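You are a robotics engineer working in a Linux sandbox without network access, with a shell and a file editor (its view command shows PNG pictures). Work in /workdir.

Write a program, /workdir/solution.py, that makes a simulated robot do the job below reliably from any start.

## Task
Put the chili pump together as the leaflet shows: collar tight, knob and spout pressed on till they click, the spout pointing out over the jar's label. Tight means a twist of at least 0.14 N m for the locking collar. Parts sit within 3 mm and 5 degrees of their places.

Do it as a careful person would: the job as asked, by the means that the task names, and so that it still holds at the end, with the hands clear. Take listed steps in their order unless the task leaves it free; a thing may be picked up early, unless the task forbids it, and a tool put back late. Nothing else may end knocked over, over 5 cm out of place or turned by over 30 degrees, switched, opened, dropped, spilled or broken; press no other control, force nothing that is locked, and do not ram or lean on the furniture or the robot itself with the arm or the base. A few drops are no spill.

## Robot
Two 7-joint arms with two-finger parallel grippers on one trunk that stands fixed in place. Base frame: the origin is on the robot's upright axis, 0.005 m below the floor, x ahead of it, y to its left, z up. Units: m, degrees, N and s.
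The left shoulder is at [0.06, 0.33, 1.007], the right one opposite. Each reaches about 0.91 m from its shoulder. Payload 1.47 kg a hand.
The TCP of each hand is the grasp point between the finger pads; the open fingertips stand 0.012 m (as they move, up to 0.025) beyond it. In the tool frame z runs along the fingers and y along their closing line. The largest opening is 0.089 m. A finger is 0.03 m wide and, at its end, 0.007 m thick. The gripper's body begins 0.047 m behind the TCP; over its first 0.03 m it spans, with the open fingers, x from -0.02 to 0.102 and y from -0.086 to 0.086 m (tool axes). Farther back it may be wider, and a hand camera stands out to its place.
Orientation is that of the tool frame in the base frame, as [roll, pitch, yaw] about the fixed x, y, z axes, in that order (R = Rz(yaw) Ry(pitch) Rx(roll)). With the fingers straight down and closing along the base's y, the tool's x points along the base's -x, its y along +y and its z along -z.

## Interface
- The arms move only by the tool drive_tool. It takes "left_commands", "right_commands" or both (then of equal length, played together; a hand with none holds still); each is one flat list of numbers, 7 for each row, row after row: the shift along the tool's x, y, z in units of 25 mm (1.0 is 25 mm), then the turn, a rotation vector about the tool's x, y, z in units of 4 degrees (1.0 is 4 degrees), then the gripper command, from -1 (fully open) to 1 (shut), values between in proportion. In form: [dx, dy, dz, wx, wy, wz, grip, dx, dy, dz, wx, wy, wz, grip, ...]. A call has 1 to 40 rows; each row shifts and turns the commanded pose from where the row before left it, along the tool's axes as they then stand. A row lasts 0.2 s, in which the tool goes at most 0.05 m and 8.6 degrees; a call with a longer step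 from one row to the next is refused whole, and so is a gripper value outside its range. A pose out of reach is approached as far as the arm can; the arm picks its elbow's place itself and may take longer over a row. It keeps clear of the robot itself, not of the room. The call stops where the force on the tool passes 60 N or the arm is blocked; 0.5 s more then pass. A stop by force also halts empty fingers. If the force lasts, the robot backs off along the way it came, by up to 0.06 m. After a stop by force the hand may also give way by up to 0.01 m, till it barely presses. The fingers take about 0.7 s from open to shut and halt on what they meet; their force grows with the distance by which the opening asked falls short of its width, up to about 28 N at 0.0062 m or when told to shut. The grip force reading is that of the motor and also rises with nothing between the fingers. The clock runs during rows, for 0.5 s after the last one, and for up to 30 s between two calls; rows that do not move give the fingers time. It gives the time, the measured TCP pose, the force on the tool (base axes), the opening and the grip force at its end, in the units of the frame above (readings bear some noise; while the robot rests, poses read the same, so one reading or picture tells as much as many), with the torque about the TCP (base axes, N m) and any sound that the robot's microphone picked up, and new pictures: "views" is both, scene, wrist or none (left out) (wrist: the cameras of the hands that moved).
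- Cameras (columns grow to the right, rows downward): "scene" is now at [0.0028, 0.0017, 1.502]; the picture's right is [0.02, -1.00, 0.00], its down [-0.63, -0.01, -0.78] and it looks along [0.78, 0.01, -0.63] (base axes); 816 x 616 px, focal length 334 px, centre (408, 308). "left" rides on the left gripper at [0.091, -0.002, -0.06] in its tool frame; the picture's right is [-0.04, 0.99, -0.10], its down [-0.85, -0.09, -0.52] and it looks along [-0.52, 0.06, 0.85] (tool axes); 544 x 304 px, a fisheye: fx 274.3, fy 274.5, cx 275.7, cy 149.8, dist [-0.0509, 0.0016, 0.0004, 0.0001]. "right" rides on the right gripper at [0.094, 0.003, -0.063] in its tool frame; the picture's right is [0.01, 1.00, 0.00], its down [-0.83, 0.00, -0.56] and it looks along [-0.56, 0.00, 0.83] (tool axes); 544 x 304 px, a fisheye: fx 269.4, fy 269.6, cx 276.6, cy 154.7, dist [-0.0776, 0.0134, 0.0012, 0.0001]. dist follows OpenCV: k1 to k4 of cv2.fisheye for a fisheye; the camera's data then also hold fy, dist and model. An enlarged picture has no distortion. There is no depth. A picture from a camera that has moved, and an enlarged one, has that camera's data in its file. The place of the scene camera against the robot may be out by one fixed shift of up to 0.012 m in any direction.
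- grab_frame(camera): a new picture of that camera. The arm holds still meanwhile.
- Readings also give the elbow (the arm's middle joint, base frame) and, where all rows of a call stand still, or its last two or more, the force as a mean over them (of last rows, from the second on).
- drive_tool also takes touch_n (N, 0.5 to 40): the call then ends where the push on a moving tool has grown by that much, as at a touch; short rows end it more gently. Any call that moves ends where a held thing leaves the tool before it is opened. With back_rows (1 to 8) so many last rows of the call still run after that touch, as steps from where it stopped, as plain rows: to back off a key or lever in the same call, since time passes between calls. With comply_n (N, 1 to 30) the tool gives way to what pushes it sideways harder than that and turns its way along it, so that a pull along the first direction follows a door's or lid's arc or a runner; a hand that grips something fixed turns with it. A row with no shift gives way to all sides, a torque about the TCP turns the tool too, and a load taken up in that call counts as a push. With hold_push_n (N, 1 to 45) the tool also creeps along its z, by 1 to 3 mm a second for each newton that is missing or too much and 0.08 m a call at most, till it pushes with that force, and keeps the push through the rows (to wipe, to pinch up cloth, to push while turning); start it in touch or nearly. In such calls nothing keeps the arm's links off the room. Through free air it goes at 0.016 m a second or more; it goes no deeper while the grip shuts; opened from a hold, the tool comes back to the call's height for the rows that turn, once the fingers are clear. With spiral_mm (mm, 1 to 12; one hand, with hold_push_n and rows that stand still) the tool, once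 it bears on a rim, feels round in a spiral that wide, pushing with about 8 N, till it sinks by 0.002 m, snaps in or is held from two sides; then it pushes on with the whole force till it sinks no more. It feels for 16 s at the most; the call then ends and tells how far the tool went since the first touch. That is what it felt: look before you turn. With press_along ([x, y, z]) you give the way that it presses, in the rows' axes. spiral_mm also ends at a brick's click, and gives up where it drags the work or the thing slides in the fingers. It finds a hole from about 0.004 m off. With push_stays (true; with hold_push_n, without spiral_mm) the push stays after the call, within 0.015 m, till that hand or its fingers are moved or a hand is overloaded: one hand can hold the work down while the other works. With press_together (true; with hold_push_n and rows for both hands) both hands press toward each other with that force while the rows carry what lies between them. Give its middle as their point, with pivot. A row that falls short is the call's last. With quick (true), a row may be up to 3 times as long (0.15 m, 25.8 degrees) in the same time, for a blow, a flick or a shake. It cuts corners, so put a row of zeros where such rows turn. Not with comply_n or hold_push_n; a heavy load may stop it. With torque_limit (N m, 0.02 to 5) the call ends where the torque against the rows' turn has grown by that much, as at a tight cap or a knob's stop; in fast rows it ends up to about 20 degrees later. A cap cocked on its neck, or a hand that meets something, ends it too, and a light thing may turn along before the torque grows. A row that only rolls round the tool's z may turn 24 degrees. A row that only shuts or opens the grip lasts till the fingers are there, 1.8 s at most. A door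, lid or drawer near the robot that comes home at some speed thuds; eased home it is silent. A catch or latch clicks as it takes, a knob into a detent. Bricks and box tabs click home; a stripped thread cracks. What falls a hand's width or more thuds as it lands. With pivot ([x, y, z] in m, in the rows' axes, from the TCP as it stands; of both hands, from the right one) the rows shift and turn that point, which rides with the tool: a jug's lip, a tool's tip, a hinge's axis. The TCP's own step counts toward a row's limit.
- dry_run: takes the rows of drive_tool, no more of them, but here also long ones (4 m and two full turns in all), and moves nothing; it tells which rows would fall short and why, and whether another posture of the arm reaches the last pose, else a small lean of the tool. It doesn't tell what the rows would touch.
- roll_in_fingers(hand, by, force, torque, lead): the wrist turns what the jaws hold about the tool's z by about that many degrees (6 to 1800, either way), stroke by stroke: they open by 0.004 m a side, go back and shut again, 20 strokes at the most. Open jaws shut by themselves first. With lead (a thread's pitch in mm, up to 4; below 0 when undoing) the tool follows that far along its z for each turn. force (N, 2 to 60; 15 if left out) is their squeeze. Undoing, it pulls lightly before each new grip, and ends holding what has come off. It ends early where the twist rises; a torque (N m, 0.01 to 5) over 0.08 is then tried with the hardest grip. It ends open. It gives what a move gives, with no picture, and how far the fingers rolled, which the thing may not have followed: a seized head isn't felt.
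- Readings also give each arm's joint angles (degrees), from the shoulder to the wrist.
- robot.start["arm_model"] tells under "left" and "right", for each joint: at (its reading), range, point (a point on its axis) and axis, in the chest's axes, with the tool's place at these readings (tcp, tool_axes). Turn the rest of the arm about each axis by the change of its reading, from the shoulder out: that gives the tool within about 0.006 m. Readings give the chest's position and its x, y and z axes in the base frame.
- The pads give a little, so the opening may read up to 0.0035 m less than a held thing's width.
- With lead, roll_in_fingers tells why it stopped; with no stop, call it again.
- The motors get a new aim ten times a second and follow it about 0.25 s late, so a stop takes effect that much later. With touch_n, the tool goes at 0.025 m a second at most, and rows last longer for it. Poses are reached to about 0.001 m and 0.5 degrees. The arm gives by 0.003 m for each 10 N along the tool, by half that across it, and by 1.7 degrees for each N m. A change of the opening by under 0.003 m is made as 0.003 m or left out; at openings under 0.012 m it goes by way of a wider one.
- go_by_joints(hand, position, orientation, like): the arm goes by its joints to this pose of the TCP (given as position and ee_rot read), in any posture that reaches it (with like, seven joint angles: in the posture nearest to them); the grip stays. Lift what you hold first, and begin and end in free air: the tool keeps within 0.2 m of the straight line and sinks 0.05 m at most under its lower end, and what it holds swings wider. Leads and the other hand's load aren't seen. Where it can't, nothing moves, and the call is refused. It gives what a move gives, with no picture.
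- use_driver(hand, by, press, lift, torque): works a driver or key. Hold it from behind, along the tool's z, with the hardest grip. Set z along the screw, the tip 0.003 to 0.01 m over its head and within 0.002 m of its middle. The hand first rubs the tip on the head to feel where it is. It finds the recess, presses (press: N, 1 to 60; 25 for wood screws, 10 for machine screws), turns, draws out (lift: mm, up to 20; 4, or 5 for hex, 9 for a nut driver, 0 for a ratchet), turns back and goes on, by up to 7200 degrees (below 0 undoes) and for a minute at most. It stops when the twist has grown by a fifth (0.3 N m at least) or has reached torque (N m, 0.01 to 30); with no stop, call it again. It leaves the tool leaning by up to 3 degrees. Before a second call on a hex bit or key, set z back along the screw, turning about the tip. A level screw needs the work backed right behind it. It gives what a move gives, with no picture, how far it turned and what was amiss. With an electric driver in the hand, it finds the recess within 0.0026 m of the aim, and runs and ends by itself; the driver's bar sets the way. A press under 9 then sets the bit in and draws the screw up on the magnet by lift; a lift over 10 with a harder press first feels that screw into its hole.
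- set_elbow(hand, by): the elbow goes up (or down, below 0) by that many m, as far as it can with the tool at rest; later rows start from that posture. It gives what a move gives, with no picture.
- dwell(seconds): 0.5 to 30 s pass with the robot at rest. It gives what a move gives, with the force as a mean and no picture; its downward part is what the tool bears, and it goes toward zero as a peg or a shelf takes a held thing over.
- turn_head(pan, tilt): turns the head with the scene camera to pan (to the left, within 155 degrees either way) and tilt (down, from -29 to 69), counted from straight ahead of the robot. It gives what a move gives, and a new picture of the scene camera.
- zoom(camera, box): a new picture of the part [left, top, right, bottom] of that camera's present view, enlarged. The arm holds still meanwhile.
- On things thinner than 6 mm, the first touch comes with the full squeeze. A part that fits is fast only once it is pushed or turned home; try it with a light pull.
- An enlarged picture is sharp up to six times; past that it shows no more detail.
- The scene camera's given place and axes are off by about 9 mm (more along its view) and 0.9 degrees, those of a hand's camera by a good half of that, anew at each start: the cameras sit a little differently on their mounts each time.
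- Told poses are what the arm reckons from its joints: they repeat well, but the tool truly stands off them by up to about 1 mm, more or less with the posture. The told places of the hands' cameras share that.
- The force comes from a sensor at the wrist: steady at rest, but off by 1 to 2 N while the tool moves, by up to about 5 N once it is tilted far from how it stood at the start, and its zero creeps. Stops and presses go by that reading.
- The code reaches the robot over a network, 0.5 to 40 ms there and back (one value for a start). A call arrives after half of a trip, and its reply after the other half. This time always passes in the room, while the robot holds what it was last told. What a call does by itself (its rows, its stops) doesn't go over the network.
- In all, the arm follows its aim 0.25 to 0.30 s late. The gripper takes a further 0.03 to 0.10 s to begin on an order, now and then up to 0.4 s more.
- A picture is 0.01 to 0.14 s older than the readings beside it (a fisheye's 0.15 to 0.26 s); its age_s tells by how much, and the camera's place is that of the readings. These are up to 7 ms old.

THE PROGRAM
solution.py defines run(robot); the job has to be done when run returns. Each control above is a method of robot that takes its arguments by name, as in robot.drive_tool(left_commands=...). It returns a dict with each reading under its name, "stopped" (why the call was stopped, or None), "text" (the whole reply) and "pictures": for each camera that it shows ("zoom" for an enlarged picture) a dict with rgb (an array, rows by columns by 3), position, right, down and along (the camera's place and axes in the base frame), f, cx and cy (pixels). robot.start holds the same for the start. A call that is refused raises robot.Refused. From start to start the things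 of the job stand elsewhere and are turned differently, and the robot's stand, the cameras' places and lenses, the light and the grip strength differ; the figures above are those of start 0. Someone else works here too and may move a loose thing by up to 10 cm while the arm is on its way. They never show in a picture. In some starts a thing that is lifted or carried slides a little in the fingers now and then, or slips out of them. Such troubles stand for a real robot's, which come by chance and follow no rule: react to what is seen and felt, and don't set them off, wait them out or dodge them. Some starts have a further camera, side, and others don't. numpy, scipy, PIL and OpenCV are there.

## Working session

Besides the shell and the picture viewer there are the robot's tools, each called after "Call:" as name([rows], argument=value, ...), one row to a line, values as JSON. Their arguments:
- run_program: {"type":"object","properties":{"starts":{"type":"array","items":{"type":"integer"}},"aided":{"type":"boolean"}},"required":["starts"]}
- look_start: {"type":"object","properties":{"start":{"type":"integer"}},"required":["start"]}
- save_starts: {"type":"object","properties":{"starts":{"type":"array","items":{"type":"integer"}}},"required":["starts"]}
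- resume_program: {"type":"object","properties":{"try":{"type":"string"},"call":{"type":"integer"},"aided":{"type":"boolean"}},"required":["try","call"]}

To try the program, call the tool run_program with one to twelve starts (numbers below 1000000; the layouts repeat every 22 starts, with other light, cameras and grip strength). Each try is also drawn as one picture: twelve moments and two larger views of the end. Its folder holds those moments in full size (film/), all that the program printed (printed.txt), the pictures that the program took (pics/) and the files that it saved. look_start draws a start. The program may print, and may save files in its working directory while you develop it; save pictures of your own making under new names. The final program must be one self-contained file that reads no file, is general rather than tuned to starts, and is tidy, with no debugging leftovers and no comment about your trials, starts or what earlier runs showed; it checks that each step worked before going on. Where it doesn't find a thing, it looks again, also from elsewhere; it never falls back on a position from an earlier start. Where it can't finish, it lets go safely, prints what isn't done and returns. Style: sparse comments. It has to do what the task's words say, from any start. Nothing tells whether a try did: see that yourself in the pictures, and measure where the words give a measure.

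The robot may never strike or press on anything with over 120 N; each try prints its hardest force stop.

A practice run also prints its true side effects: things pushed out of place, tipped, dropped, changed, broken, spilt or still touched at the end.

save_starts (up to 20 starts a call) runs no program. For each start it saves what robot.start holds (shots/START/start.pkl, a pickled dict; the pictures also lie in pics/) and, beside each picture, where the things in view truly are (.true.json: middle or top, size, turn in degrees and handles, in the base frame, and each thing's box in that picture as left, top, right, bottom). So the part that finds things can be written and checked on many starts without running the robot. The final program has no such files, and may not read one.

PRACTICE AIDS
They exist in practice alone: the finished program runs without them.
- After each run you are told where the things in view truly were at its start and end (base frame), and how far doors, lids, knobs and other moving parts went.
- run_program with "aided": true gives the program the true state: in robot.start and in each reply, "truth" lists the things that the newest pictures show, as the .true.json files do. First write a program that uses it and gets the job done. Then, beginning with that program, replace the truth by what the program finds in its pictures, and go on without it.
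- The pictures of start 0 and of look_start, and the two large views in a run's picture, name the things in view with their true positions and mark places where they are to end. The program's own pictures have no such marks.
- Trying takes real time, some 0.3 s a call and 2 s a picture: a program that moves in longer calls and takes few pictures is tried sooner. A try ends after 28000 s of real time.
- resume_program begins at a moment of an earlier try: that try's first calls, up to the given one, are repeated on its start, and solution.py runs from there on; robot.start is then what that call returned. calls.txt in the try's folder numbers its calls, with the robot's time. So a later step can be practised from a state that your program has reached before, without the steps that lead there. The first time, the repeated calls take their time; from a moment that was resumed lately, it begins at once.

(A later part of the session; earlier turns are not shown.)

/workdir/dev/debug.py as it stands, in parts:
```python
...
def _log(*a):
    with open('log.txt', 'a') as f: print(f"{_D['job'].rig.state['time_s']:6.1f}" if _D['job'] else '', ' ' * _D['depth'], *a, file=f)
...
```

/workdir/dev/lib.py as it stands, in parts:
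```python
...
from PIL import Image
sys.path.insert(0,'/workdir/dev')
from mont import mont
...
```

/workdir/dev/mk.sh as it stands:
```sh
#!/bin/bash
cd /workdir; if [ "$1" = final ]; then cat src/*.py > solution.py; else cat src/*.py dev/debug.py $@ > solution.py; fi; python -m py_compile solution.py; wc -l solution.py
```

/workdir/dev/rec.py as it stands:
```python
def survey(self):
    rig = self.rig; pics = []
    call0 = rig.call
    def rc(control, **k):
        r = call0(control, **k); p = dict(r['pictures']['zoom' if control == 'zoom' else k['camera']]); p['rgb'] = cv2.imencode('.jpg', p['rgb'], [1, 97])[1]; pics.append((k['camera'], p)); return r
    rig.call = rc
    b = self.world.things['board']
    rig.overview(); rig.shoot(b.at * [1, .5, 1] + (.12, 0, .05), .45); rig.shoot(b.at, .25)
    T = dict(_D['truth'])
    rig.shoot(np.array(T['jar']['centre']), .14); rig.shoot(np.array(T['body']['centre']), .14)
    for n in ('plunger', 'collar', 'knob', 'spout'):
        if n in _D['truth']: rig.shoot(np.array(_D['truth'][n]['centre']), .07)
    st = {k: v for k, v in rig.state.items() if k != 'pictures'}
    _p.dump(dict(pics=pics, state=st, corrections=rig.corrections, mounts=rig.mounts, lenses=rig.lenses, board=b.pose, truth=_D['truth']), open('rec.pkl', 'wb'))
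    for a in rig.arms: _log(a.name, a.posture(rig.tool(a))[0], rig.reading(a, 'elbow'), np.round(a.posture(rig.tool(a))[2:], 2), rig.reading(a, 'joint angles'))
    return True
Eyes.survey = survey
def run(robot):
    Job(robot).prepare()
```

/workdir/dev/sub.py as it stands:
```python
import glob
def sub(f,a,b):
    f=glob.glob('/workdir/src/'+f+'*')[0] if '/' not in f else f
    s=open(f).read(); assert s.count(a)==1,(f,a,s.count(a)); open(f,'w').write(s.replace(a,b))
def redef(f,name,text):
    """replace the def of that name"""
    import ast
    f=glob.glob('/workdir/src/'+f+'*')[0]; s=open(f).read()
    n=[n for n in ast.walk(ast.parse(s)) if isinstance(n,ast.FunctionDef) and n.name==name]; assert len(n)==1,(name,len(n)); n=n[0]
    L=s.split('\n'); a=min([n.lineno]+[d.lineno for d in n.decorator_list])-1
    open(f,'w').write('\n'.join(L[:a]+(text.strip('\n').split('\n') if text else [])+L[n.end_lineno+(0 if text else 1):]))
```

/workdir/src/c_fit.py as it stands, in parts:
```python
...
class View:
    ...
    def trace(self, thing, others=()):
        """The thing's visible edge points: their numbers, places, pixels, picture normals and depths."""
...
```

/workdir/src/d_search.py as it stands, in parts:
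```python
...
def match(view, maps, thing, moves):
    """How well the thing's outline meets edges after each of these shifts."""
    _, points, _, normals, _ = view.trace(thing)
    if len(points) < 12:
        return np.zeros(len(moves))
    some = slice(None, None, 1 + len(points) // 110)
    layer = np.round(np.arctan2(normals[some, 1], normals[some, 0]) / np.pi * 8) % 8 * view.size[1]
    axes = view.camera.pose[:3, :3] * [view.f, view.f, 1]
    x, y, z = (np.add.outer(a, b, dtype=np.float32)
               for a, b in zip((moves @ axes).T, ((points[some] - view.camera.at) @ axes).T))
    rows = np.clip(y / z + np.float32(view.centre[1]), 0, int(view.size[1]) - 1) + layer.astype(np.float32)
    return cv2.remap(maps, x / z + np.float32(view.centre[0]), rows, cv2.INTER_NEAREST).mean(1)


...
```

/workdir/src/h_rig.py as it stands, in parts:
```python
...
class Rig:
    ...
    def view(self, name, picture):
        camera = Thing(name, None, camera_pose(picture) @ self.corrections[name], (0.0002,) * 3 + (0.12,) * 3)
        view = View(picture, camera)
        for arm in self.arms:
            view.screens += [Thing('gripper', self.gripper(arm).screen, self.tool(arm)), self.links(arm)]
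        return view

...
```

Call:
run_program(starts=[2,7,11,12,13,14,15,16,17,18,19,20], aided=true)

```text
start 2: the program crashed; ended at 21 s after 11 calls; force stops 0; side effects: none; picture: runs/018_start2/film.png
truly, at the start (base frame, m): pump jar middle [0.688, 0.164, 0.808], turned -40.0 degrees; pump body middle [0.66, 0.007, 0.837], turned 94.0 degrees; pump plunger middle [0.718, -0.089, 0.806], turned 130.0 degrees; locking collar middle [0.628, -0.095, 0.765], turned 15.0 degrees; plunger knob middle [0.553, -0.007, 0.757], turned 130.0 degrees; pump spout middle [0.705, -0.184, 0.764], turned -92.0 degrees
truly, at the end (base frame, m): pump jar middle [0.688, 0.164, 0.808], turned -40.0 degrees; pump body middle [0.66, 0.007, 0.837], turned 94.0 degrees; pump plunger middle [0.718, -0.089, 0.806], turned 130.0 degrees; locking collar middle [0.628, -0.095, 0.765], turned 15.0 degrees; plunger knob middle [0.553, -0.007, 0.757], turned 130.0 degrees; pump spout middle [0.705, -0.184, 0.764], turned -92.0 degrees
Traceback (most recent call last):
  File "solution.py", line 1877, in run
    Job(robot).prepare()
    ~~~~~~~~~~~~~~~~~~^^
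  File "solution.py", line 1833, in g
    try: r = f(self, *a, **k)
             ~^^^^^^^^^^^^^^^
  File "solution.py", line 1388, in prepare
    if not eyes.calibrate_hand(arm):
           ~~~~~~~~~~~~~~~~~~~^^^^^
  File "solution.py", line 1833, in g
    try: r = f(self, *a, **k)
             ~^^^^^^^^^^^^^^^
  File "solution.py", line 1183, in calibrate_hand
    camera.pose = shift(*-best_shift([(view, view.marks[0]) for view in views], 0.02, 0.00125)) @ camera.pose
                          ~~~~~~~~~~^^^^^^^^^^^^^^^^^^^^^^^^^^^^^^^^^^^^^^^^^^^^^^^^^^^^^^^^^^
  File "solution.py", line 542, in best_shift
    total += match(view, edge_maps(view, spread), thing, moves)
             ~~~~~^^^^^^^^^^^^^^^^^^^^^^^^^^^^^^^^^^^^^^^^^^^^^
  File "solution.py", line 533, in match
    return cv2.remap(maps, x / z + np.float32(view.centre[0]), rows, cv2.INTER_NEAREST).mean(1)
           ~~~~~~~~~^^^^^^^^^^^^^^^^^^^^^^^^^^^^^^^^^^^^^^^^^^^^^^^^^^^^^^^^^^^^^^^^^^^
cv2.error: OpenCV(4.12.0) /io/opencv/modules/imgproc/src/imgwarp.cpp:1713: error: (-215:Assertion failed) dst.cols < SHRT_MAX && dst.rows < SHRT_MAX && src.cols < SHRT_MAX && src.rows < SHRT_MAX in function 'remap'

start 7: the program crashed; ended at 20 s after 10 calls; force stops 0; side effects: none; picture: runs/018_start7/film.png
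truly, at the start (base frame, m): pump jar middle [0.638, 0.122, 0.805], turned -135.0 degrees; pump body middle [0.616, -0.068, 0.833], turned 103.0 degrees; pump plunger middle [0.684, -0.142, 0.802], turned 7.0 degrees; locking collar middle [0.738, -0.136, 0.759], turned -7.0 degrees; plunger knob middle [0.601, -0.193, 0.764], turned -100.0 degrees; pump spout middle [0.731, -0.228, 0.754], turned -10.0 degrees; pump parts board middle [0.636, -0.129, 0.76], turned -81.0 degrees
truly, at the end (base frame, m): pump jar middle [0.638, 0.122, 0.805], turned -135.0 degrees; pump body middle [0.616, -0.068, 0.833], turned 103.0 degrees; pump plunger middle [0.684, -0.142, 0.802], turned 7.0 degrees; locking collar middle [0.738, -0.136, 0.759], turned -7.0 degrees; plunger knob middle [0.601, -0.193, 0.764], turned -100.0 degrees; pump spout middle [0.731, -0.228, 0.754], turned -10.0 degrees; pump parts board middle [0.636, -0.129, 0.76], turned -81.0 degrees
Traceback (most recent call last):
  File "solution.py", line 1877, in run
    Job(robot).prepare()
    ~~~~~~~~~~~~~~~~~~^^
  File "solution.py", line 1833, in g
    try: r = f(self, *a, **k)
             ~^^^^^^^^^^^^^^^
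  File "solution.py", line 1388, in prepare
    if not eyes.calibrate_hand(arm):
           ~~~~~~~~~~~~~~~~~~~^^^^^
  File "solution.py", line 1833, in g
    try: r = f(self, *a, **k)
             ~^^^^^^^^^^^^^^^
  File "solution.py", line 1183, in calibrate_hand
    camera.pose = shift(*-best_shift([(view, view.marks[0]) for view in views], 0.02, 0.00125)) @ camera.pose
                          ~~~~~~~~~~^^^^^^^^^^^^^^^^^^^^^^^^^^^^^^^^^^^^^^^^^^^^^^^^^^^^^^^^^^
  File "solution.py", line 542, in best_shift
    total += match(view, edge_maps(view, spread), thing, moves)
             ~~~~~^^^^^^^^^^^^^^^^^^^^^^^^^^^^^^^^^^^^^^^^^^^^^
  File "solution.py", line 533, in match
    return cv2.remap(maps, x / z + np.float32(view.centre[0]), rows, cv2.INTER_NEAREST).mean(1)
           ~~~~~~~~~^^^^^^^^^^^^^^^^^^^^^^^^^^^^^^^^^^^^^^^^^^^^^^^^^^^^^^^^^^^^^^^^^^^
cv2.error: OpenCV(4.12.0) /io/opencv/modules/imgproc/src/imgwarp.cpp:1713: error: (-215:Assertion failed) dst.cols < SHRT_MAX && dst.rows < SHRT_MAX && src.cols < SHRT_MAX && src.rows < SHRT_MAX in function 'remap'

start 11: the program crashed; ended at 20 s after 10 calls; force stops 0; side effects: none; picture: runs/018_start11/film.png
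truly, at the start (base frame, m): pump jar middle [0.625, 0.007, 0.797], turned -54.0 degrees; pump body middle [0.573, -0.175, 0.825], turned 75.0 degrees; pump plunger middle [0.602, -0.278, 0.794], turned 100.0 degrees; locking collar middle [0.476, -0.275, 0.754], turned -22.0 degrees; plunger knob middle [0.473, -0.342, 0.756], turned 34.0 degrees; pump spout middle [0.664, -0.391, 0.743], turned 15.0 degrees; pump parts board middle [0.561, -0.249, 0.752], turned -101.0 degrees
truly, at the end (base frame, m): pump jar middle [0.625, 0.007, 0.797], turned -54.0 degrees; pump body middle [0.573, -0.175, 0.825], turned 75.0 degrees; pump plunger middle [0.602, -0.278, 0.794], turned 100.0 degrees; locking collar middle [0.476, -0.275, 0.754], turned -22.0 degrees; plunger knob middle [0.473, -0.342, 0.756], turned 34.0 degrees; pump spout middle [0.664, -0.391, 0.743], turned 15.0 degrees; pump parts board middle [0.561, -0.249, 0.752], turned -101.0 degrees
Traceback (most recent call last):
  File "solution.py", line 1877, in run
    Job(robot).prepare()
    ~~~~~~~~~~~~~~~~~~^^
  File "solution.py", line 1833, in g
    try: r = f(self, *a, **k)
             ~^^^^^^^^^^^^^^^
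  File "solution.py", line 1388, in prepare
    if not eyes.calibrate_hand(arm):
           ~~~~~~~~~~~~~~~~~~~^^^^^
  File "solution.py", line 1833, in g
    try: r = f(self, *a, **k)
             ~^^^^^^^^^^^^^^^
  File "solution.py", line 1183, in calibrate_hand
    camera.pose = shift(*-best_shift([(view, view.marks[0]) for view in views], 0.02, 0.00125)) @ camera.pose
                          ~~~~~~~~~~^^^^^^^^^^^^^^^^^^^^^^^^^^^^^^^^^^^^^^^^^^^^^^^^^^^^^^^^^^
  File "solution.py", line 542, in best_shift
    total += match(view, edge_maps(view, spread), thing, moves)
             ~~~~~^^^^^^^^^^^^^^^^^^^^^^^^^^^^^^^^^^^^^^^^^^^^^
  File "solution.py", line 533, in match
    return cv2.remap(maps, x / z + np.float32(view.centre[0]), rows, cv2.INTER_NEAREST).mean(1)
           ~~~~~~~~~^^^^^^^^^^^^^^^^^^^^^^^^^^^^^^^^^^^^^^^^^^^^^^^^^^^^^^^^^^^^^^^^^^^
cv2.error: OpenCV(4.12.0) /io/opencv/modules/imgproc/src/imgwarp.cpp:1713: error: (-215:Assertion failed) dst.cols < SHRT_MAX && dst.rows < SHRT_MAX && src.cols < SHRT_MAX && src.rows < SHRT_MAX in function 'remap'

start 12: the program crashed; ended at 20 s after 10 calls; force stops 0; side effects: none; picture: runs/018_start12/film.png
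truly, at the start (base frame, m): pump jar middle [0.653, 0.182, 0.808], turned -117.0 degrees; pump body middle [0.616, -0.024, 0.837], turned 81.0 degrees; pump plunger middle [0.671, -0.123, 0.806], turned 18.0 degrees; locking collar middle [0.59, -0.161, 0.765], turned -81.0 degrees; plunger knob middle [0.74, -0.09, 0.757], turned -1.0 degrees; pump spout middle [0.749, -0.233, 0.754], turned -7.0 degrees; pump parts board middle [0.627, -0.102, 0.763], turned -91.0 degrees
truly, at the end (base frame, m): pump jar middle [0.653, 0.182, 0.808], turned -117.0 degrees; pump body middle [0.616, -0.024, 0.837], turned 81.0 degrees; pump plunger middle [0.671, -0.123, 0.806], turned 18.0 degrees; locking collar middle [0.59, -0.161, 0.765], turned -81.0 degrees; plunger knob middle [0.74, -0.09, 0.757], turned -1.0 degrees; pump spout middle [0.749, -0.233, 0.754], turned -7.0 degrees; pump parts board middle [0.627, -0.102, 0.763], turned -91.0 degrees
Traceback (most recent call last):
  File "solution.py", line 1877, in run
    Job(robot).prepare()
    ~~~~~~~~~~~~~~~~~~^^
  File "solution.py", line 1833, in g
    try: r = f(self, *a, **k)
             ~^^^^^^^^^^^^^^^
  File "solution.py", line 1388, in prepare
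    if not eyes.calibrate_hand(arm):
           ~~~~~~~~~~~~~~~~~~~^^^^^
  File "solution.py", line 1833, in g
    try: r = f(self, *a, **k)
             ~^^^^^^^^^^^^^^^
  File "solution.py", line 1183, in calibrate_hand
    camera.pose = shift(*-best_shift([(view, view.marks[0]) for view in views], 0.02, 0.00125)) @ camera.pose
                          ~~~~~~~~~~^^^^^^^^^^^^^^^^^^^^^^^^^^^^^^^^^^^^^^^^^^^^^^^^^^^^^^^^^^
  File "solution.py", line 542, in best_shift
    total += match(view, edge_maps(view, spread), thing, moves)
             ~~~~~^^^^^^^^^^^^^^^^^^^^^^^^^^^^^^^^^^^^^^^^^^^^^
  File "solution.py", line 533, in match
    return cv2.remap(maps, x / z + np.float32(view.centre[0]), rows, cv2.INTER_NEAREST).mean(1)
           ~~~~~~~~~^^^^^^^^^^^^^^^^^^^^^^^^^^^^^^^^^^^^^^^^^^^^^^^^^^^^^^^^^^^^^^^^^^^
cv2.error: OpenCV(4.12.0) /io/opencv/modules/imgproc/src/imgwarp.cpp:1713: error: (-215:Assertion failed) dst.cols < SHRT_MAX && dst.rows < SHRT_MAX && src.cols < SHRT_MAX && src.rows < SHRT_MAX in function 'remap'

start 13: the program crashed; ended at 20 s after 10 calls; force stops 0; side effects: none; picture: runs/018_start13/film.png
truly, at the start (base frame, m): pump jar middle [0.614, 0.053, 0.797], turned 127.0 degrees; pump body middle [0.605, -0.096, 0.825], turned -87.0 degrees; pump plunger middle [0.659, -0.197, 0.794], turned 169.0 degrees; locking collar middle [0.705, -0.225, 0.754], turned -155.0 degrees; plunger knob middle [0.602, -0.188, 0.756], turned -48.0 degrees; pump spout middle [0.58, -0.355, 0.743], turned 170.0 degrees; pump parts board middle [0.613, -0.18, 0.752], turned -86.0 degrees
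truly, at the end (base frame, m): pump jar middle [0.614, 0.053, 0.797], turned 127.0 degrees; pump body middle [0.605, -0.096, 0.825], turned -87.0 degrees; pump plunger middle [0.659, -0.197, 0.794], turned 169.0 degrees; locking collar middle [0.705, -0.225, 0.754], turned -155.0 degrees; plunger knob middle [0.602, -0.188, 0.756], turned -48.0 degrees; pump spout middle [0.58, -0.355, 0.743], turned 170.0 degrees; pump parts board middle [0.613, -0.18, 0.752], turned -86.0 degrees
Traceback (most recent call last):
  File "solution.py", line 1877, in run
    Job(robot).prepare()
    ~~~~~~~~~~~~~~~~~~^^
  File "solution.py", line 1833, in g
    try: r = f(self, *a, **k)
             ~^^^^^^^^^^^^^^^
  File "solution.py", line 1388, in prepare
    if not eyes.calibrate_hand(arm):
           ~~~~~~~~~~~~~~~~~~~^^^^^
  File "solution.py", line 1833, in g
    try: r = f(self, *a, **k)
             ~^^^^^^^^^^^^^^^
  File "solution.py", line 1183, in calibrate_hand
    camera.pose = shift(*-best_shift([(view, view.marks[0]) for view in views], 0.02, 0.00125)) @ camera.pose
                          ~~~~~~~~~~^^^^^^^^^^^^^^^^^^^^^^^^^^^^^^^^^^^^^^^^^^^^^^^^^^^^^^^^^^
  File "solution.py", line 542, in best_shift
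    total += match(view, edge_maps(view, spread), thing, moves)
             ~~~~~^^^^^^^^^^^^^^^^^^^^^^^^^^^^^^^^^^^^^^^^^^^^^
  File "solution.py", line 533, in match
    return cv2.remap(maps, x / z + np.float32(view.centre[0]), rows, cv2.INTER_NEAREST).mean(1)
           ~~~~~~~~~^^^^^^^^^^^^^^^^^^^^^^^^^^^^^^^^^^^^^^^^^^^^^^^^^^^^^^^^^^^^^^^^^^^
cv2.error: OpenCV(4.12.0) /io/opencv/modules/imgproc/src/imgwarp.cpp:1713: error: (-215:Assertion failed) dst.cols < SHRT_MAX && dst.rows < SHRT_MAX && src.cols < SHRT_MAX && src.rows < SHRT_MAX in function 'remap'

start 14: the program crashed; ended at 20 s after 10 calls; force stops 0; side effects: none; picture: runs/018_start14/film.png
truly, at the start (base frame, m): pump jar middle [0.753, 0.192, 0.807], turned 151.0 degrees; pump body middle [0.66, 0.024, 0.836], turned 83.0 degrees; pump plunger middle [0.678, -0.087, 0.805], turned 138.0 degrees; locking collar middle [0.602, -0.075, 0.764], turned -16.0 degrees; plunger knob middle [0.582, -0.13, 0.766], turned 107.0 degrees; pump spout middle [0.658, -0.165, 0.763], turned 124.0 degrees
truly, at the end (base frame, m): pump jar middle [0.753, 0.192, 0.807], turned 151.0 degrees; pump body middle [0.66, 0.024, 0.836], turned 83.0 degrees; pump plunger middle [0.678, -0.087, 0.805], turned 138.0 degrees; locking collar middle [0.602, -0.075, 0.764], turned -16.0 degrees; plunger knob middle [0.582, -0.13, 0.766], turned 107.0 degrees; pump spout middle [0.658, -0.165, 0.763], turned 124.0 degrees
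Traceback (most recent call last):
  File "solution.py", line 1877, in run
    Job(robot).prepare()
    ~~~~~~~~~~~~~~~~~~^^
  File "solution.py", line 1833, in g
    try: r = f(self, *a, **k)
             ~^^^^^^^^^^^^^^^
  File "solution.py", line 1388, in prepare
    if not eyes.calibrate_hand(arm):
           ~~~~~~~~~~~~~~~~~~~^^^^^
  File "solution.py", line 1833, in g
    try: r = f(self, *a, **k)
             ~^^^^^^^^^^^^^^^
  File "solution.py", line 1183, in calibrate_hand
    camera.pose = shift(*-best_shift([(view, view.marks[0]) for view in views], 0.02, 0.00125)) @ camera.pose
                          ~~~~~~~~~~^^^^^^^^^^^^^^^^^^^^^^^^^^^^^^^^^^^^^^^^^^^^^^^^^^^^^^^^^^
  File "solution.py", line 542, in best_shift
    total += match(view, edge_maps(view, spread), thing, moves)
             ~~~~~^^^^^^^^^^^^^^^^^^^^^^^^^^^^^^^^^^^^^^^^^^^^^
  File "solution.py", line 533, in match
    return cv2.remap(maps, x / z + np.float32(view.centre[0]), rows, cv2.INTER_NEAREST).mean(1)
           ~~~~~~~~~^^^^^^^^^^^^^^^^^^^^^^^^^^^^^^^^^^^^^^^^^^^^^^^^^^^^^^^^^^^^^^^^^^^
cv2.error: OpenCV(4.12.0) /io/opencv/modules/imgproc/src/imgwarp.cpp:1713: error: (-215:Assertion failed) dst.cols < SHRT_MAX && dst.rows < SHRT_MAX && src.cols < SHRT_MAX && src.rows < SHRT_MAX in function 'remap'

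start 15: the program crashed; ended at 20 s after 10 calls; force stops 0; side effects: none; picture: runs/018_start15/film.png
truly, at the start (base frame, m): pump jar middle [0.665, 0.035, 0.806], turned 82.0 degrees; pump body middle [0.707, -0.176, 0.835], turned 10.0 degrees; pump plunger middle [0.738, -0.28, 0.804], turned 124.0 degrees; locking collar middle [0.629, -0.287, 0.763], turned -87.0 degrees; plunger knob middle [0.628, -0.355, 0.765], turned 173.0 degrees; pump spout middle [0.773, -0.383, 0.757], turned -64.0 degrees; pump parts board middle [0.701, -0.249, 0.761], turned -106.0 degrees
truly, at the end (base frame, m): pump jar middle [0.665, 0.035, 0.806], turned 82.0 degrees; pump body middle [0.707, -0.176, 0.835], turned 10.0 degrees; pump plunger middle [0.738, -0.28, 0.804], turned 124.0 degrees; locking collar middle [0.629, -0.287, 0.763], turned -87.0 degrees; plunger knob middle [0.628, -0.355, 0.765], turned 173.0 degrees; pump spout middle [0.773, -0.383, 0.757], turned -64.0 degrees; pump parts board middle [0.701, -0.249, 0.761], turned -106.0 degrees
Traceback (most recent call last):
  File "solution.py", line 1877, in run
    Job(robot).prepare()
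    ~~~~~~~~~~~~~~~~~~^^
  File "solution.py", line 1833, in g
    try: r = f(self, *a, **k)
             ~^^^^^^^^^^^^^^^
  File "solution.py", line 1388, in prepare
    if not eyes.calibrate_hand(arm):
           ~~~~~~~~~~~~~~~~~~~^^^^^
  File "solution.py", line 1833, in g
    try: r = f(self, *a, **k)
             ~^^^^^^^^^^^^^^^
  File "solution.py", line 1183, in calibrate_hand
    camera.pose = shift(*-best_shift([(view, view.marks[0]) for view in views], 0.02, 0.00125)) @ camera.pose
                          ~~~~~~~~~~^^^^^^^^^^^^^^^^^^^^^^^^^^^^^^^^^^^^^^^^^^^^^^^^^^^^^^^^^^
  File "solution.py", line 542, in best_shift
    total += match(view, edge_maps(view, spread), thing, moves)
             ~~~~~^^^^^^^^^^^^^^^^^^^^^^^^^^^^^^^^^^^^^^^^^^^^^
  File "solution.py", line 533, in match
    return cv2.remap(maps, x / z + np.float32(view.centre[0]), rows, cv2.INTER_NEAREST).mean(1)
           ~~~~~~~~~^^^^^^^^^^^^^^^^^^^^^^^^^^^^^^^^^^^^^^^^^^^^^^^^^^^^^^^^^^^^^^^^^^^
cv2.error: OpenCV(4.12.0) /io/opencv/modules/imgproc/src/imgwarp.cpp:1713: error: (-215:Assertion failed) dst.cols < SHRT_MAX && dst.rows < SHRT_MAX && src.cols < SHRT_MAX && src.rows < SHRT_MAX in function 'remap'

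start 16: the program crashed; ended at 20 s after 10 calls; force stops 0; side effects: none; picture: runs/018_start16/film.png
truly, at the start (base frame, m): pump jar middle [0.658, 0.128, 0.804], turned 70.0 degrees; pump body middle [0.664, -0.09, 0.832], turned 108.0 degrees; pump plunger middle [0.755, -0.165, 0.801], turned 8.0 degrees; locking collar middle [0.64, -0.242, 0.761], turned -79.0 degrees; plunger knob middle [0.729, -0.212, 0.763], turned 64.0 degrees; pump spout middle [0.833, -0.252, 0.755], turned -28.0 degrees; pump parts board middle [0.706, -0.161, 0.759], turned -71.0 degrees
truly, at the end (base frame, m): pump jar middle [0.658, 0.128, 0.804], turned 70.0 degrees; pump body middle [0.664, -0.09, 0.832], turned 108.0 degrees; pump plunger middle [0.755, -0.165, 0.801], turned 8.0 degrees; locking collar middle [0.64, -0.242, 0.761], turned -79.0 degrees; plunger knob middle [0.729, -0.212, 0.763], turned 64.0 degrees; pump spout middle [0.833, -0.252, 0.755], turned -28.0 degrees; pump parts board middle [0.706, -0.161, 0.759], turned -71.0 degrees
Traceback (most recent call last):
  File "solution.py", line 1877, in run
    Job(robot).prepare()
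    ~~~~~~~~~~~~~~~~~~^^
  File "solution.py", line 1833, in g
    try: r = f(self, *a, **k)
             ~^^^^^^^^^^^^^^^
  File "solution.py", line 1388, in prepare
    if not eyes.calibrate_hand(arm):
           ~~~~~~~~~~~~~~~~~~~^^^^^
  File "solution.py", line 1833, in g
    try: r = f(self, *a, **k)
             ~^^^^^^^^^^^^^^^
  File "solution.py", line 1183, in calibrate_hand
    camera.pose = shift(*-best_shift([(view, view.marks[0]) for view in views], 0.02, 0.00125)) @ camera.pose
                          ~~~~~~~~~~^^^^^^^^^^^^^^^^^^^^^^^^^^^^^^^^^^^^^^^^^^^^^^^^^^^^^^^^^^
  File "solution.py", line 542, in best_shift
    total += match(view, edge_maps(view, spread), thing, moves)
             ~~~~~^^^^^^^^^^^^^^^^^^^^^^^^^^^^^^^^^^^^^^^^^^^^^
  File "solution.py", line 533, in match
    return cv2.remap(maps, x / z + np.float32(view.centre[0]), rows, cv2.INTER_NEAREST).mean(1)
           ~~~~~~~~~^^^^^^^^^^^^^^^^^^^^^^^^^^^^^^^^^^^^^^^^^^^^^^^^^^^^^^^^^^^^^^^^^^^
cv2.error: OpenCV(4.12.0) /io/opencv/modules/imgproc/src/imgwarp.cpp:1713: error: (-215:Assertion failed) dst.cols < SHRT_MAX && dst.rows < SHRT_MAX && src.cols < SHRT_MAX && src.rows < SHRT_MAX in function 'remap'

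start 17: the program crashed; ended at 8 s after 9 calls; force stops 0; side effects: none; picture: runs/018_start17/film.png
truly, at the start (base frame, m): pump jar middle [0.659, 0.332, 0.799], turned 90.0 degrees; pump body middle [0.614, 0.148, 0.827], turned 148.0 degrees; pump plunger middle [0.664, 0.082, 0.796], turned -83.0 degrees; locking collar middle [0.529, 0.085, 0.756], turned 118.0 degrees; plunger knob middle [0.731, 0.161, 0.748], turned 10.0 degrees; pump spout middle [0.635, 0.003, 0.754], turned 17.0 degrees; pump parts board middle [0.617, 0.094, 0.753], turned -81.0 degrees; pump leaflet middle [0.807, 0.58, 0.869], turned -74.0 degrees
truly, at the end (base frame, m): pump jar middle [0.659, 0.332, 0.799], turned 90.0 degrees; pump body middle [0.614, 0.148, 0.827], turned 148.0 degrees; pump plunger middle [0.664, 0.082, 0.796], turned -83.0 degrees; locking collar middle [0.529, 0.085, 0.756], turned 118.0 degrees; plunger knob middle [0.731, 0.161, 0.748], turned 10.0 degrees; pump spout middle [0.635, 0.003, 0.754], turned 17.0 degrees; pump parts board middle [0.617, 0.094, 0.753], turned -81.0 degrees
Traceback (most recent call last):
  File "solution.py", line 1877, in run
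    Job(robot).prepare()
    ~~~~~~~~~~~~~~~~~~^^
  File "solution.py", line 1833, in g
    try: r = f(self, *a, **k)
             ~^^^^^^^^^^^^^^^
  File "solution.py", line 1388, in prepare
    if not eyes.calibrate_hand(arm):
           ~~~~~~~~~~~~~~~~~~~^^^^^
  File "solution.py", line 1833, in g
    try: r = f(self, *a, **k)
             ~^^^^^^^^^^^^^^^
  File "solution.py", line 1183, in calibrate_hand
    camera.pose = shift(*-best_shift([(view, view.marks[0]) for view in views], 0.02, 0.00125)) @ camera.pose
                          ~~~~~~~~~~^^^^^^^^^^^^^^^^^^^^^^^^^^^^^^^^^^^^^^^^^^^^^^^^^^^^^^^^^^
  File "solution.py", line 542, in best_shift
    total += match(view, edge_maps(view, spread), thing, moves)
             ~~~~~^^^^^^^^^^^^^^^^^^^^^^^^^^^^^^^^^^^^^^^^^^^^^
  File "solution.py", line 533, in match
    return cv2.remap(maps, x / z + np.float32(view.centre[0]), rows, cv2.INTER_NEAREST).mean(1)
           ~~~~~~~~~^^^^^^^^^^^^^^^^^^^^^^^^^^^^^^^^^^^^^^^^^^^^^^^^^^^^^^^^^^^^^^^^^^^
cv2.error: OpenCV(4.12.0) /io/opencv/modules/imgproc/src/imgwarp.cpp:1713: error: (-215:Assertion failed) dst.cols < SHRT_MAX && dst.rows < SHRT_MAX && src.cols < SHRT_MAX && src.rows < SHRT_MAX in function 'remap'

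start 18: the program crashed; ended at 20 s after 10 calls; force stops 0; side effects: none; picture: runs/018_start18/film.png
truly, at the start (base frame, m): pump jar middle [0.683, 0.198, 0.799], turned 87.0 degrees; pump body middle [0.695, 0.084, 0.816], turned -93.0 degrees; pump plunger middle [0.723, -0.132, 0.796], turned -21.0 degrees; locking collar middle [0.684, -0.205, 0.756], turned 107.0 degrees; plunger knob middle [0.594, -0.154, 0.758], turned 114.0 degrees; pump spout middle [0.801, -0.196, 0.745], turned 150.0 degrees
truly, at the end (base frame, m): pump jar middle [0.683, 0.198, 0.799], turned 87.0 degrees; pump body middle [0.695, 0.084, 0.816], turned -93.0 degrees; pump plunger middle [0.723, -0.132, 0.796], turned -21.0 degrees; locking collar middle [0.684, -0.205, 0.756], turned 107.0 degrees; plunger knob middle [0.594, -0.154, 0.758], turned 114.0 degrees; pump spout middle [0.801, -0.196, 0.745], turned 150.0 degrees
Traceback (most recent call last):
  File "solution.py", line 1877, in run
    Job(robot).prepare()
    ~~~~~~~~~~~~~~~~~~^^
  File "solution.py", line 1833, in g
    try: r = f(self, *a, **k)
             ~^^^^^^^^^^^^^^^
  File "solution.py", line 1388, in prepare
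    if not eyes.calibrate_hand(arm):
           ~~~~~~~~~~~~~~~~~~~^^^^^
  File "solution.py", line 1833, in g
    try: r = f(self, *a, **k)
             ~^^^^^^^^^^^^^^^
  File "solution.py", line 1183, in calibrate_hand
    camera.pose = shift(*-best_shift([(view, view.marks[0]) for view in views], 0.02, 0.00125)) @ camera.pose
                          ~~~~~~~~~~^^^^^^^^^^^^^^^^^^^^^^^^^^^^^^^^^^^^^^^^^^^^^^^^^^^^^^^^^^
  File "solution.py", line 542, in best_shift
    total += match(view, edge_maps(view, spread), thing, moves)
             ~~~~~^^^^^^^^^^^^^^^^^^^^^^^^^^^^^^^^^^^^^^^^^^^^^
  File "solution.py", line 533, in match
    return cv2.remap(maps, x / z + np.float32(view.centre[0]), rows, cv2.INTER_NEAREST).mean(1)
           ~~~~~~~~~^^^^^^^^^^^^^^^^^^^^^^^^^^^^^^^^^^^^^^^^^^^^^^^^^^^^^^^^^^^^^^^^^^^
cv2.error: OpenCV(4.12.0) /io/opencv/modules/imgproc/src/imgwarp.cpp:1713: error: (-215:Assertion failed) dst.cols < SHRT_MAX && dst.rows < SHRT_MAX && src.cols < SHRT_MAX && src.rows < SHRT_MAX in function 'remap'

start 19: the program crashed; ended at 21 s after 10 calls; force stops 0; side effects: none; picture: runs/018_start19/film.png
truly, at the start (base frame, m): pump jar middle [0.718, 0.147, 0.808], turned 26.0 degrees; pump body middle [0.625, -0.068, 0.836], turned 177.0 degrees; pump plunger middle [0.639, -0.166, 0.805], turned 109.0 degrees; locking collar middle [0.528, -0.148, 0.765], turned 165.0 degrees; plunger knob middle [0.571, -0.19, 0.767], turned -74.0 degrees; pump spout middle [0.702, -0.207, 0.754], turned 18.0 degrees
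truly, at the end (base frame, m): pump jar middle [0.718, 0.147, 0.808], turned 26.0 degrees; pump body middle [0.625, -0.068, 0.836], turned 177.0 degrees; pump plunger middle [0.639, -0.166, 0.805], turned 109.0 degrees; locking collar middle [0.528, -0.148, 0.765], turned 165.0 degrees; plunger knob middle [0.571, -0.19, 0.767], turned -74.0 degrees; pump spout middle [0.702, -0.207, 0.754], turned 18.0 degrees
Traceback (most recent call last):
  File "solution.py", line 1877, in run
    Job(robot).prepare()
    ~~~~~~~~~~~~~~~~~~^^
  File "solution.py", line 1833, in g
    try: r = f(self, *a, **k)
             ~^^^^^^^^^^^^^^^
  File "solution.py", line 1388, in prepare
    if not eyes.calibrate_hand(arm):
           ~~~~~~~~~~~~~~~~~~~^^^^^
  File "solution.py", line 1833, in g
    try: r = f(self, *a, **k)
             ~^^^^^^^^^^^^^^^
  File "solution.py", line 1183, in calibrate_hand
    camera.pose = shift(*-best_shift([(view, view.marks[0]) for view in views], 0.02, 0.00125)) @ camera.pose
                          ~~~~~~~~~~^^^^^^^^^^^^^^^^^^^^^^^^^^^^^^^^^^^^^^^^^^^^^^^^^^^^^^^^^^
  File "solution.py", line 542, in best_shift
    total += match(view, edge_maps(view, spread), thing, moves)
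             ~~~~~^^^^^^^^^^^^^^^^^^^^^^^^^^^^^^^^^^^^^^^^^^^^^
  File "solution.py", line 533, in match
    return cv2.remap(maps, x / z + np.float32(view.centre[0]), rows, cv2.INTER_NEAREST).mean(1)
           ~~~~~~~~~^^^^^^^^^^^^^^^^^^^^^^^^^^^^^^^^^^^^^^^^^^^^^^^^^^^^^^^^^^^^^^^^^^^
cv2.error: OpenCV(4.12.0) /io/opencv/modules/imgproc/src/imgwarp.cpp:1713: error: (-215:Assertion failed) dst.cols < SHRT_MAX && dst.rows < SHRT_MAX && src.cols < SHRT_MAX && src.rows < SHRT_MAX in function 'remap'

start 20: the program crashed; ended at 20 s after 10 calls; force stops 0; side effects: none; picture: runs/018_start20/film.png
truly, at the start (base frame, m): pump jar middle [0.638, 0.058, 0.804], turned 57.0 degrees; pump body middle [0.715, -0.119, 0.833], turned 81.0 degrees; pump plunger middle [0.727, -0.225, 0.802], turned 16.0 degrees; locking collar middle [0.615, -0.201, 0.761], turned -39.0 degrees; plunger knob middle [0.582, -0.281, 0.763], turned 29.0 degrees; pump spout middle [0.759, -0.347, 0.755], turned -91.0 degrees; pump parts board middle [0.688, -0.195, 0.759], turned -102.0 degrees
truly, at the end (base frame, m): pump jar middle [0.638, 0.058, 0.804], turned 57.0 degrees; pump body middle [0.715, -0.119, 0.833], turned 81.0 degrees; pump plunger middle [0.727, -0.225, 0.802], turned 16.0 degrees; locking collar middle [0.615, -0.201, 0.761], turned -39.0 degrees; plunger knob middle [0.582, -0.281, 0.763], turned 29.0 degrees; pump spout middle [0.759, -0.347, 0.755], turned -91.0 degrees; pump parts board middle [0.688, -0.195, 0.759], turned -102.0 degrees
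Traceback (most recent call last):
  File "solution.py", line 1877, in run
    Job(robot).prepare()
    ~~~~~~~~~~~~~~~~~~^^
  File "solution.py", line 1833, in g
    try: r = f(self, *a, **k)
             ~^^^^^^^^^^^^^^^
  File "solution.py", line 1388, in prepare
    if not eyes.calibrate_hand(arm):
           ~~~~~~~~~~~~~~~~~~~^^^^^
  File "solution.py", line 1833, in g
    try: r = f(self, *a, **k)
             ~^^^^^^^^^^^^^^^
  File "solution.py", line 1183, in calibrate_hand
    camera.pose = shift(*-best_shift([(view, view.marks[0]) for view in views], 0.02, 0.00125)) @ camera.pose
                          ~~~~~~~~~~^^^^^^^^^^^^^^^^^^^^^^^^^^^^^^^^^^^^^^^^^^^^^^^^^^^^^^^^^^
  File "solution.py", line 542, in best_shift
    total += match(view, edge_maps(view, spread), thing, moves)
             ~~~~~^^^^^^^^^^^^^^^^^^^^^^^^^^^^^^^^^^^^^^^^^^^^^
  File "solution.py", line 533, in match
    return cv2.remap(maps, x / z + np.float32(view.centre[0]), rows, cv2.INTER_NEAREST).mean(1)
           ~~~~~~~~~^^^^^^^^^^^^^^^^^^^^^^^^^^^^^^^^^^^^^^^^^^^^^^^^^^^^^^^^^^^^^^^^^^^
cv2.error: OpenCV(4.12.0) /io/opencv/modules/imgproc/src/imgwarp.cpp:1713: error: (-215:Assertion failed) dst.cols < SHRT_MAX && dst.rows < SHRT_MAX && src.cols < SHRT_MAX && src.rows < SHRT_MAX in function 'remap'
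```

```bash
cd /workdir; rm -rf runs/018_*; cat > /tmp/e.py <<'E'
import sys; sys.path.insert(0,'/workdir/dev')
from sub import *
sub('d','''    _, points, _, normals, _ = view.trace(thing)
''','''    if len(moves) > 20000:
        return np.concatenate([match(view, maps, thing, half) for half in np.array_split(moves, 2)])
    _, points, _, normals, _ = view.trace(thing)
''')
E
python /tmp/e.py
cat > dev/tail.py <<'E'
_run = run
def run(robot):
    try: _run(robot)
    except Exception as e:
        _log(_tb.format_exc()); print('CRASH', repr(e)[:80])
E
sed -i 's#dev/debug.py $@ >#dev/debug.py $@ dev/tail.py >#' dev/mk.sh; dev/mk.sh dev/rec.py
```

```text
1884 solution.py
```

Call:
run_program(starts=[2], aided=true)

```text
start 2: the program ran to its end; ended at 39 s after 50 calls; force stops 0; side effects: none; picture: runs/019_start2/film.png
truly, at the start (base frame, m): pump jar middle [0.688, 0.164, 0.808], turned -40.0 degrees; pump body middle [0.66, 0.007, 0.837], turned 94.0 degrees; pump plunger middle [0.718, -0.089, 0.806], turned 130.0 degrees; locking collar middle [0.628, -0.095, 0.765], turned 15.0 degrees; plunger knob middle [0.553, -0.007, 0.757], turned 130.0 degrees; pump spout middle [0.705, -0.184, 0.764], turned -92.0 degrees
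truly, at the end (base frame, m): pump jar middle [0.688, 0.164, 0.808], turned -40.0 degrees; pump body middle [0.66, 0.007, 0.837], turned 94.0 degrees; pump plunger middle [0.718, -0.089, 0.806], turned 130.0 degrees; locking collar middle [0.628, -0.095, 0.765], turned 15.0 degrees; plunger knob middle [0.553, -0.007, 0.757], turned 130.0 degrees; pump spout middle [0.705, -0.184, 0.764], turned -92.0 degrees
```

Call:
run_program(starts=[7,11,12,13,14,15,16,17,18,19,20,21], aided=true)

```text
start 7: the program ran to its end; ended at 49 s after 50 calls; force stops 0; side effects: none; picture: runs/020_start7/film.png
truly, at the start (base frame, m): pump jar middle [0.638, 0.122, 0.805], turned -135.0 degrees; pump body middle [0.616, -0.068, 0.833], turned 103.0 degrees; pump plunger middle [0.684, -0.142, 0.802], turned 7.0 degrees; locking collar middle [0.738, -0.136, 0.759], turned -7.0 degrees; plunger knob middle [0.601, -0.193, 0.764], turned -100.0 degrees; pump spout middle [0.731, -0.228, 0.754], turned -10.0 degrees; pump parts board middle [0.636, -0.129, 0.76], turned -81.0 degrees
truly, at the end (base frame, m): pump jar middle [0.638, 0.122, 0.805], turned -135.0 degrees; pump body middle [0.616, -0.068, 0.833], turned 103.0 degrees; pump plunger middle [0.684, -0.142, 0.802], turned 7.0 degrees; locking collar middle [0.738, -0.136, 0.759], turned -7.0 degrees; plunger knob middle [0.601, -0.193, 0.764], turned -100.0 degrees; pump spout middle [0.731, -0.228, 0.754], turned -10.0 degrees

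start 11: the program ran to its end; ended at 49 s after 50 calls; force stops 0; side effects: none; picture: runs/020_start11/film.png
truly, at the start (base frame, m): pump jar middle [0.625, 0.007, 0.797], turned -54.0 degrees; pump body middle [0.573, -0.175, 0.825], turned 75.0 degrees; pump plunger middle [0.602, -0.278, 0.794], turned 100.0 degrees; locking collar middle [0.476, -0.275, 0.754], turned -22.0 degrees; plunger knob middle [0.473, -0.342, 0.756], turned 34.0 degrees; pump spout middle [0.664, -0.391, 0.743], turned 15.0 degrees; pump parts board middle [0.561, -0.249, 0.752], turned -101.0 degrees
truly, at the end (base frame, m): pump jar middle [0.625, 0.007, 0.797], turned -54.0 degrees; pump body middle [0.573, -0.175, 0.825], turned 75.0 degrees; pump plunger middle [0.602, -0.278, 0.794], turned 100.0 degrees; locking collar middle [0.476, -0.275, 0.754], turned -22.0 degrees; plunger knob middle [0.473, -0.342, 0.756], turned 34.0 degrees; pump spout middle [0.664, -0.391, 0.743], turned 15.0 degrees

start 12: the program ran to its end; ended at 49 s after 50 calls; force stops 0; side effects: none; picture: runs/020_start12/film.png
truly, at the start (base frame, m): pump jar middle [0.653, 0.182, 0.808], turned -117.0 degrees; pump body middle [0.616, -0.024, 0.837], turned 81.0 degrees; pump plunger middle [0.671, -0.123, 0.806], turned 18.0 degrees; locking collar middle [0.59, -0.161, 0.765], turned -81.0 degrees; plunger knob middle [0.74, -0.09, 0.757], turned -1.0 degrees; pump spout middle [0.749, -0.233, 0.754], turned -7.0 degrees; pump parts board middle [0.627, -0.102, 0.763], turned -91.0 degrees
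truly, at the end (base frame, m): pump jar middle [0.653, 0.182, 0.808], turned -117.0 degrees; pump body middle [0.616, -0.024, 0.837], turned 81.0 degrees; pump plunger middle [0.671, -0.123, 0.806], turned 18.0 degrees; locking collar middle [0.59, -0.161, 0.765], turned -81.0 degrees; plunger knob middle [0.74, -0.09, 0.757], turned -1.0 degrees; pump spout middle [0.749, -0.233, 0.754], turned -7.0 degrees

start 13: the program ran to its end; ended at 49 s after 50 calls; force stops 0; side effects: none; picture: runs/020_start13/film.png
truly, at the start (base frame, m): pump jar middle [0.614, 0.053, 0.797], turned 127.0 degrees; pump body middle [0.605, -0.096, 0.825], turned -87.0 degrees; pump plunger middle [0.659, -0.197, 0.794], turned 169.0 degrees; locking collar middle [0.705, -0.225, 0.754], turned -155.0 degrees; plunger knob middle [0.602, -0.188, 0.756], turned -48.0 degrees; pump spout middle [0.58, -0.355, 0.743], turned 170.0 degrees; pump parts board middle [0.613, -0.18, 0.752], turned -86.0 degrees
truly, at the end (base frame, m): pump jar middle [0.614, 0.053, 0.797], turned 127.0 degrees; pump body middle [0.605, -0.096, 0.825], turned -87.0 degrees; pump plunger middle [0.659, -0.197, 0.794], turned 169.0 degrees; locking collar middle [0.705, -0.225, 0.754], turned -155.0 degrees; plunger knob middle [0.602, -0.188, 0.756], turned -48.0 degrees; pump spout middle [0.58, -0.355, 0.743], turned 170.0 degrees

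start 14: the program ran to its end; ended at 39 s after 52 calls; force stops 0; side effects: none; picture: runs/020_start14/film.png
truly, at the start (base frame, m): pump jar middle [0.753, 0.192, 0.807], turned 151.0 degrees; pump body middle [0.66, 0.024, 0.836], turned 83.0 degrees; pump plunger middle [0.678, -0.087, 0.805], turned 138.0 degrees; locking collar middle [0.602, -0.075, 0.764], turned -16.0 degrees; plunger knob middle [0.582, -0.13, 0.766], turned 107.0 degrees; pump spout middle [0.658, -0.165, 0.763], turned 124.0 degrees
truly, at the end (base frame, m): pump jar middle [0.753, 0.192, 0.807], turned 151.0 degrees; pump body middle [0.66, 0.024, 0.836], turned 83.0 degrees; pump plunger middle [0.678, -0.087, 0.805], turned 138.0 degrees; locking collar middle [0.602, -0.075, 0.764], turned -16.0 degrees; plunger knob middle [0.582, -0.13, 0.766], turned 107.0 degrees; pump spout middle [0.658, -0.165, 0.763], turned 124.0 degrees

start 15: the program ran to its end; ended at 51 s after 51 calls; force stops 0; side effects: none; picture: runs/020_start15/film.png
truly, at the start (base frame, m): pump jar middle [0.665, 0.035, 0.806], turned 82.0 degrees; pump body middle [0.707, -0.176, 0.835], turned 10.0 degrees; pump plunger middle [0.738, -0.28, 0.804], turned 124.0 degrees; locking collar middle [0.629, -0.287, 0.763], turned -87.0 degrees; plunger knob middle [0.628, -0.355, 0.765], turned 173.0 degrees; pump spout middle [0.773, -0.383, 0.757], turned -64.0 degrees; pump parts board middle [0.701, -0.249, 0.761], turned -106.0 degrees
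truly, at the end (base frame, m): pump jar middle [0.665, 0.035, 0.806], turned 82.0 degrees; pump body middle [0.707, -0.176, 0.835], turned 10.0 degrees; pump plunger middle [0.738, -0.28, 0.804], turned 124.0 degrees; locking collar middle [0.629, -0.287, 0.763], turned -87.0 degrees; plunger knob middle [0.628, -0.355, 0.765], turned 173.0 degrees; pump spout middle [0.773, -0.383, 0.757], turned -64.0 degrees

start 16: the program ran to its end; ended at 51 s after 51 calls; force stops 0; side effects: none; picture: runs/020_start16/film.png
truly, at the start (base frame, m): pump jar middle [0.658, 0.128, 0.804], turned 70.0 degrees; pump body middle [0.664, -0.09, 0.832], turned 108.0 degrees; pump plunger middle [0.755, -0.165, 0.801], turned 8.0 degrees; locking collar middle [0.64, -0.242, 0.761], turned -79.0 degrees; plunger knob middle [0.729, -0.212, 0.763], turned 64.0 degrees; pump spout middle [0.833, -0.252, 0.755], turned -28.0 degrees; pump parts board middle [0.706, -0.161, 0.759], turned -71.0 degrees
truly, at the end (base frame, m): pump jar middle [0.658, 0.128, 0.804], turned 70.0 degrees; pump body middle [0.664, -0.09, 0.832], turned 108.0 degrees; pump plunger middle [0.755, -0.165, 0.801], turned 8.0 degrees; locking collar middle [0.64, -0.242, 0.761], turned -79.0 degrees; plunger knob middle [0.729, -0.212, 0.763], turned 64.0 degrees; pump spout middle [0.833, -0.252, 0.755], turned -28.0 degrees

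start 17: the program ran to its end; ended at 37 s after 49 calls; force stops 0; side effects: none; picture: runs/020_start17/film.png
truly, at the start (base frame, m): pump jar middle [0.659, 0.332, 0.799], turned 90.0 degrees; pump body middle [0.614, 0.148, 0.827], turned 148.0 degrees; pump plunger middle [0.664, 0.082, 0.796], turned -83.0 degrees; locking collar middle [0.529, 0.085, 0.756], turned 118.0 degrees; plunger knob middle [0.731, 0.161, 0.748], turned 10.0 degrees; pump spout middle [0.635, 0.003, 0.754], turned 17.0 degrees; pump parts board middle [0.617, 0.094, 0.753], turned -81.0 degrees; pump leaflet middle [0.807, 0.58, 0.869], turned -74.0 degrees
truly, at the end (base frame, m): pump jar middle [0.659, 0.332, 0.799], turned 90.0 degrees; pump body middle [0.614, 0.148, 0.827], turned 148.0 degrees; pump plunger middle [0.664, 0.082, 0.796], turned -83.0 degrees; locking collar middle [0.529, 0.085, 0.756], turned 118.0 degrees; plunger knob middle [0.731, 0.161, 0.748], turned 10.0 degrees; pump spout middle [0.635, 0.003, 0.754], turned 17.0 degrees

start 18: the program ran to its end; ended at 39 s after 49 calls; force stops 0; side effects: none; picture: runs/020_start18/film.png
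truly, at the start (base frame, m): pump jar middle [0.683, 0.198, 0.799], turned 87.0 degrees; pump body middle [0.695, 0.084, 0.816], turned -93.0 degrees; pump plunger middle [0.723, -0.132, 0.796], turned -21.0 degrees; locking collar middle [0.684, -0.205, 0.756], turned 107.0 degrees; plunger knob middle [0.594, -0.154, 0.758], turned 114.0 degrees; pump spout middle [0.801, -0.196, 0.745], turned 150.0 degrees
truly, at the end (base frame, m): pump jar middle [0.683, 0.198, 0.799], turned 87.0 degrees; pump body middle [0.695, 0.084, 0.816], turned -93.0 degrees; pump plunger middle [0.723, -0.132, 0.796], turned -21.0 degrees; locking collar middle [0.684, -0.205, 0.756], turned 107.0 degrees; plunger knob middle [0.594, -0.154, 0.758], turned 114.0 degrees; pump spout middle [0.801, -0.196, 0.745], turned 150.0 degrees

start 19: the program ran to its end; ended at 37 s after 49 calls; force stops 0; side effects: none; picture: runs/020_start19/film.png
truly, at the start (base frame, m): pump jar middle [0.718, 0.147, 0.808], turned 26.0 degrees; pump body middle [0.625, -0.068, 0.836], turned 177.0 degrees; pump plunger middle [0.639, -0.166, 0.805], turned 109.0 degrees; locking collar middle [0.528, -0.148, 0.765], turned 165.0 degrees; plunger knob middle [0.571, -0.19, 0.767], turned -74.0 degrees; pump spout middle [0.702, -0.207, 0.754], turned 18.0 degrees
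truly, at the end (base frame, m): pump jar middle [0.718, 0.147, 0.808], turned 26.0 degrees; pump body middle [0.625, -0.068, 0.836], turned 177.0 degrees; pump plunger middle [0.639, -0.166, 0.805], turned 109.0 degrees; locking collar middle [0.528, -0.148, 0.765], turned 165.0 degrees; plunger knob middle [0.571, -0.19, 0.767], turned -74.0 degrees; pump spout middle [0.702, -0.207, 0.754], turned 18.0 degrees

start 20: the program ran to its end; ended at 23 s after 11 calls; force stops 0; side effects: none; picture: runs/020_start20/film.png
truly, at the start (base frame, m): pump jar middle [0.638, 0.058, 0.804], turned 57.0 degrees; pump body middle [0.715, -0.119, 0.833], turned 81.0 degrees; pump plunger middle [0.727, -0.225, 0.802], turned 16.0 degrees; locking collar middle [0.615, -0.201, 0.761], turned -39.0 degrees; plunger knob middle [0.582, -0.281, 0.763], turned 29.0 degrees; pump spout middle [0.759, -0.347, 0.755], turned -91.0 degrees; pump parts board middle [0.688, -0.195, 0.759], turned -102.0 degrees
truly, at the end (base frame, m): pump jar middle [0.638, 0.058, 0.804], turned 57.0 degrees; pump body middle [0.715, -0.119, 0.833], turned 81.0 degrees; pump plunger middle [0.727, -0.225, 0.802], turned 16.0 degrees; locking collar middle [0.615, -0.201, 0.761], turned -39.0 degrees; plunger knob middle [0.582, -0.281, 0.763], turned 29.0 degrees; pump spout middle [0.759, -0.347, 0.755], turned -91.0 degrees; pump parts board middle [0.688, -0.195, 0.759], turned -102.0 degrees
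CRASH Trouble('there is no clear way')

start 21: the program ran to its end; ended at 49 s after 50 calls; force stops 0; side effects: none; picture: runs/020_start21/film.png
truly, at the start (base frame, m): pump jar middle [0.64, 0.215, 0.804], turned 158.0 degrees; pump body middle [0.632, 0.038, 0.832], turned -133.0 degrees; pump plunger middle [0.67, -0.069, 0.801], turned -78.0 degrees; locking collar middle [0.57, -0.038, 0.761], turned 44.0 degrees; plunger knob middle [0.692, -0.13, 0.763], turned 62.0 degrees; pump spout middle [0.614, -0.248, 0.75], turned 115.0 degrees
truly, at the end (base frame, m): pump jar middle [0.64, 0.215, 0.804], turned 158.0 degrees; pump body middle [0.632, 0.038, 0.832], turned -133.0 degrees; pump plunger middle [0.67, -0.069, 0.801], turned -78.0 degrees; locking collar middle [0.57, -0.038, 0.761], turned 44.0 degrees; plunger knob middle [0.692, -0.13, 0.763], turned 62.0 degrees; pump spout middle [0.614, -0.248, 0.75], turned 115.0 degrees
```

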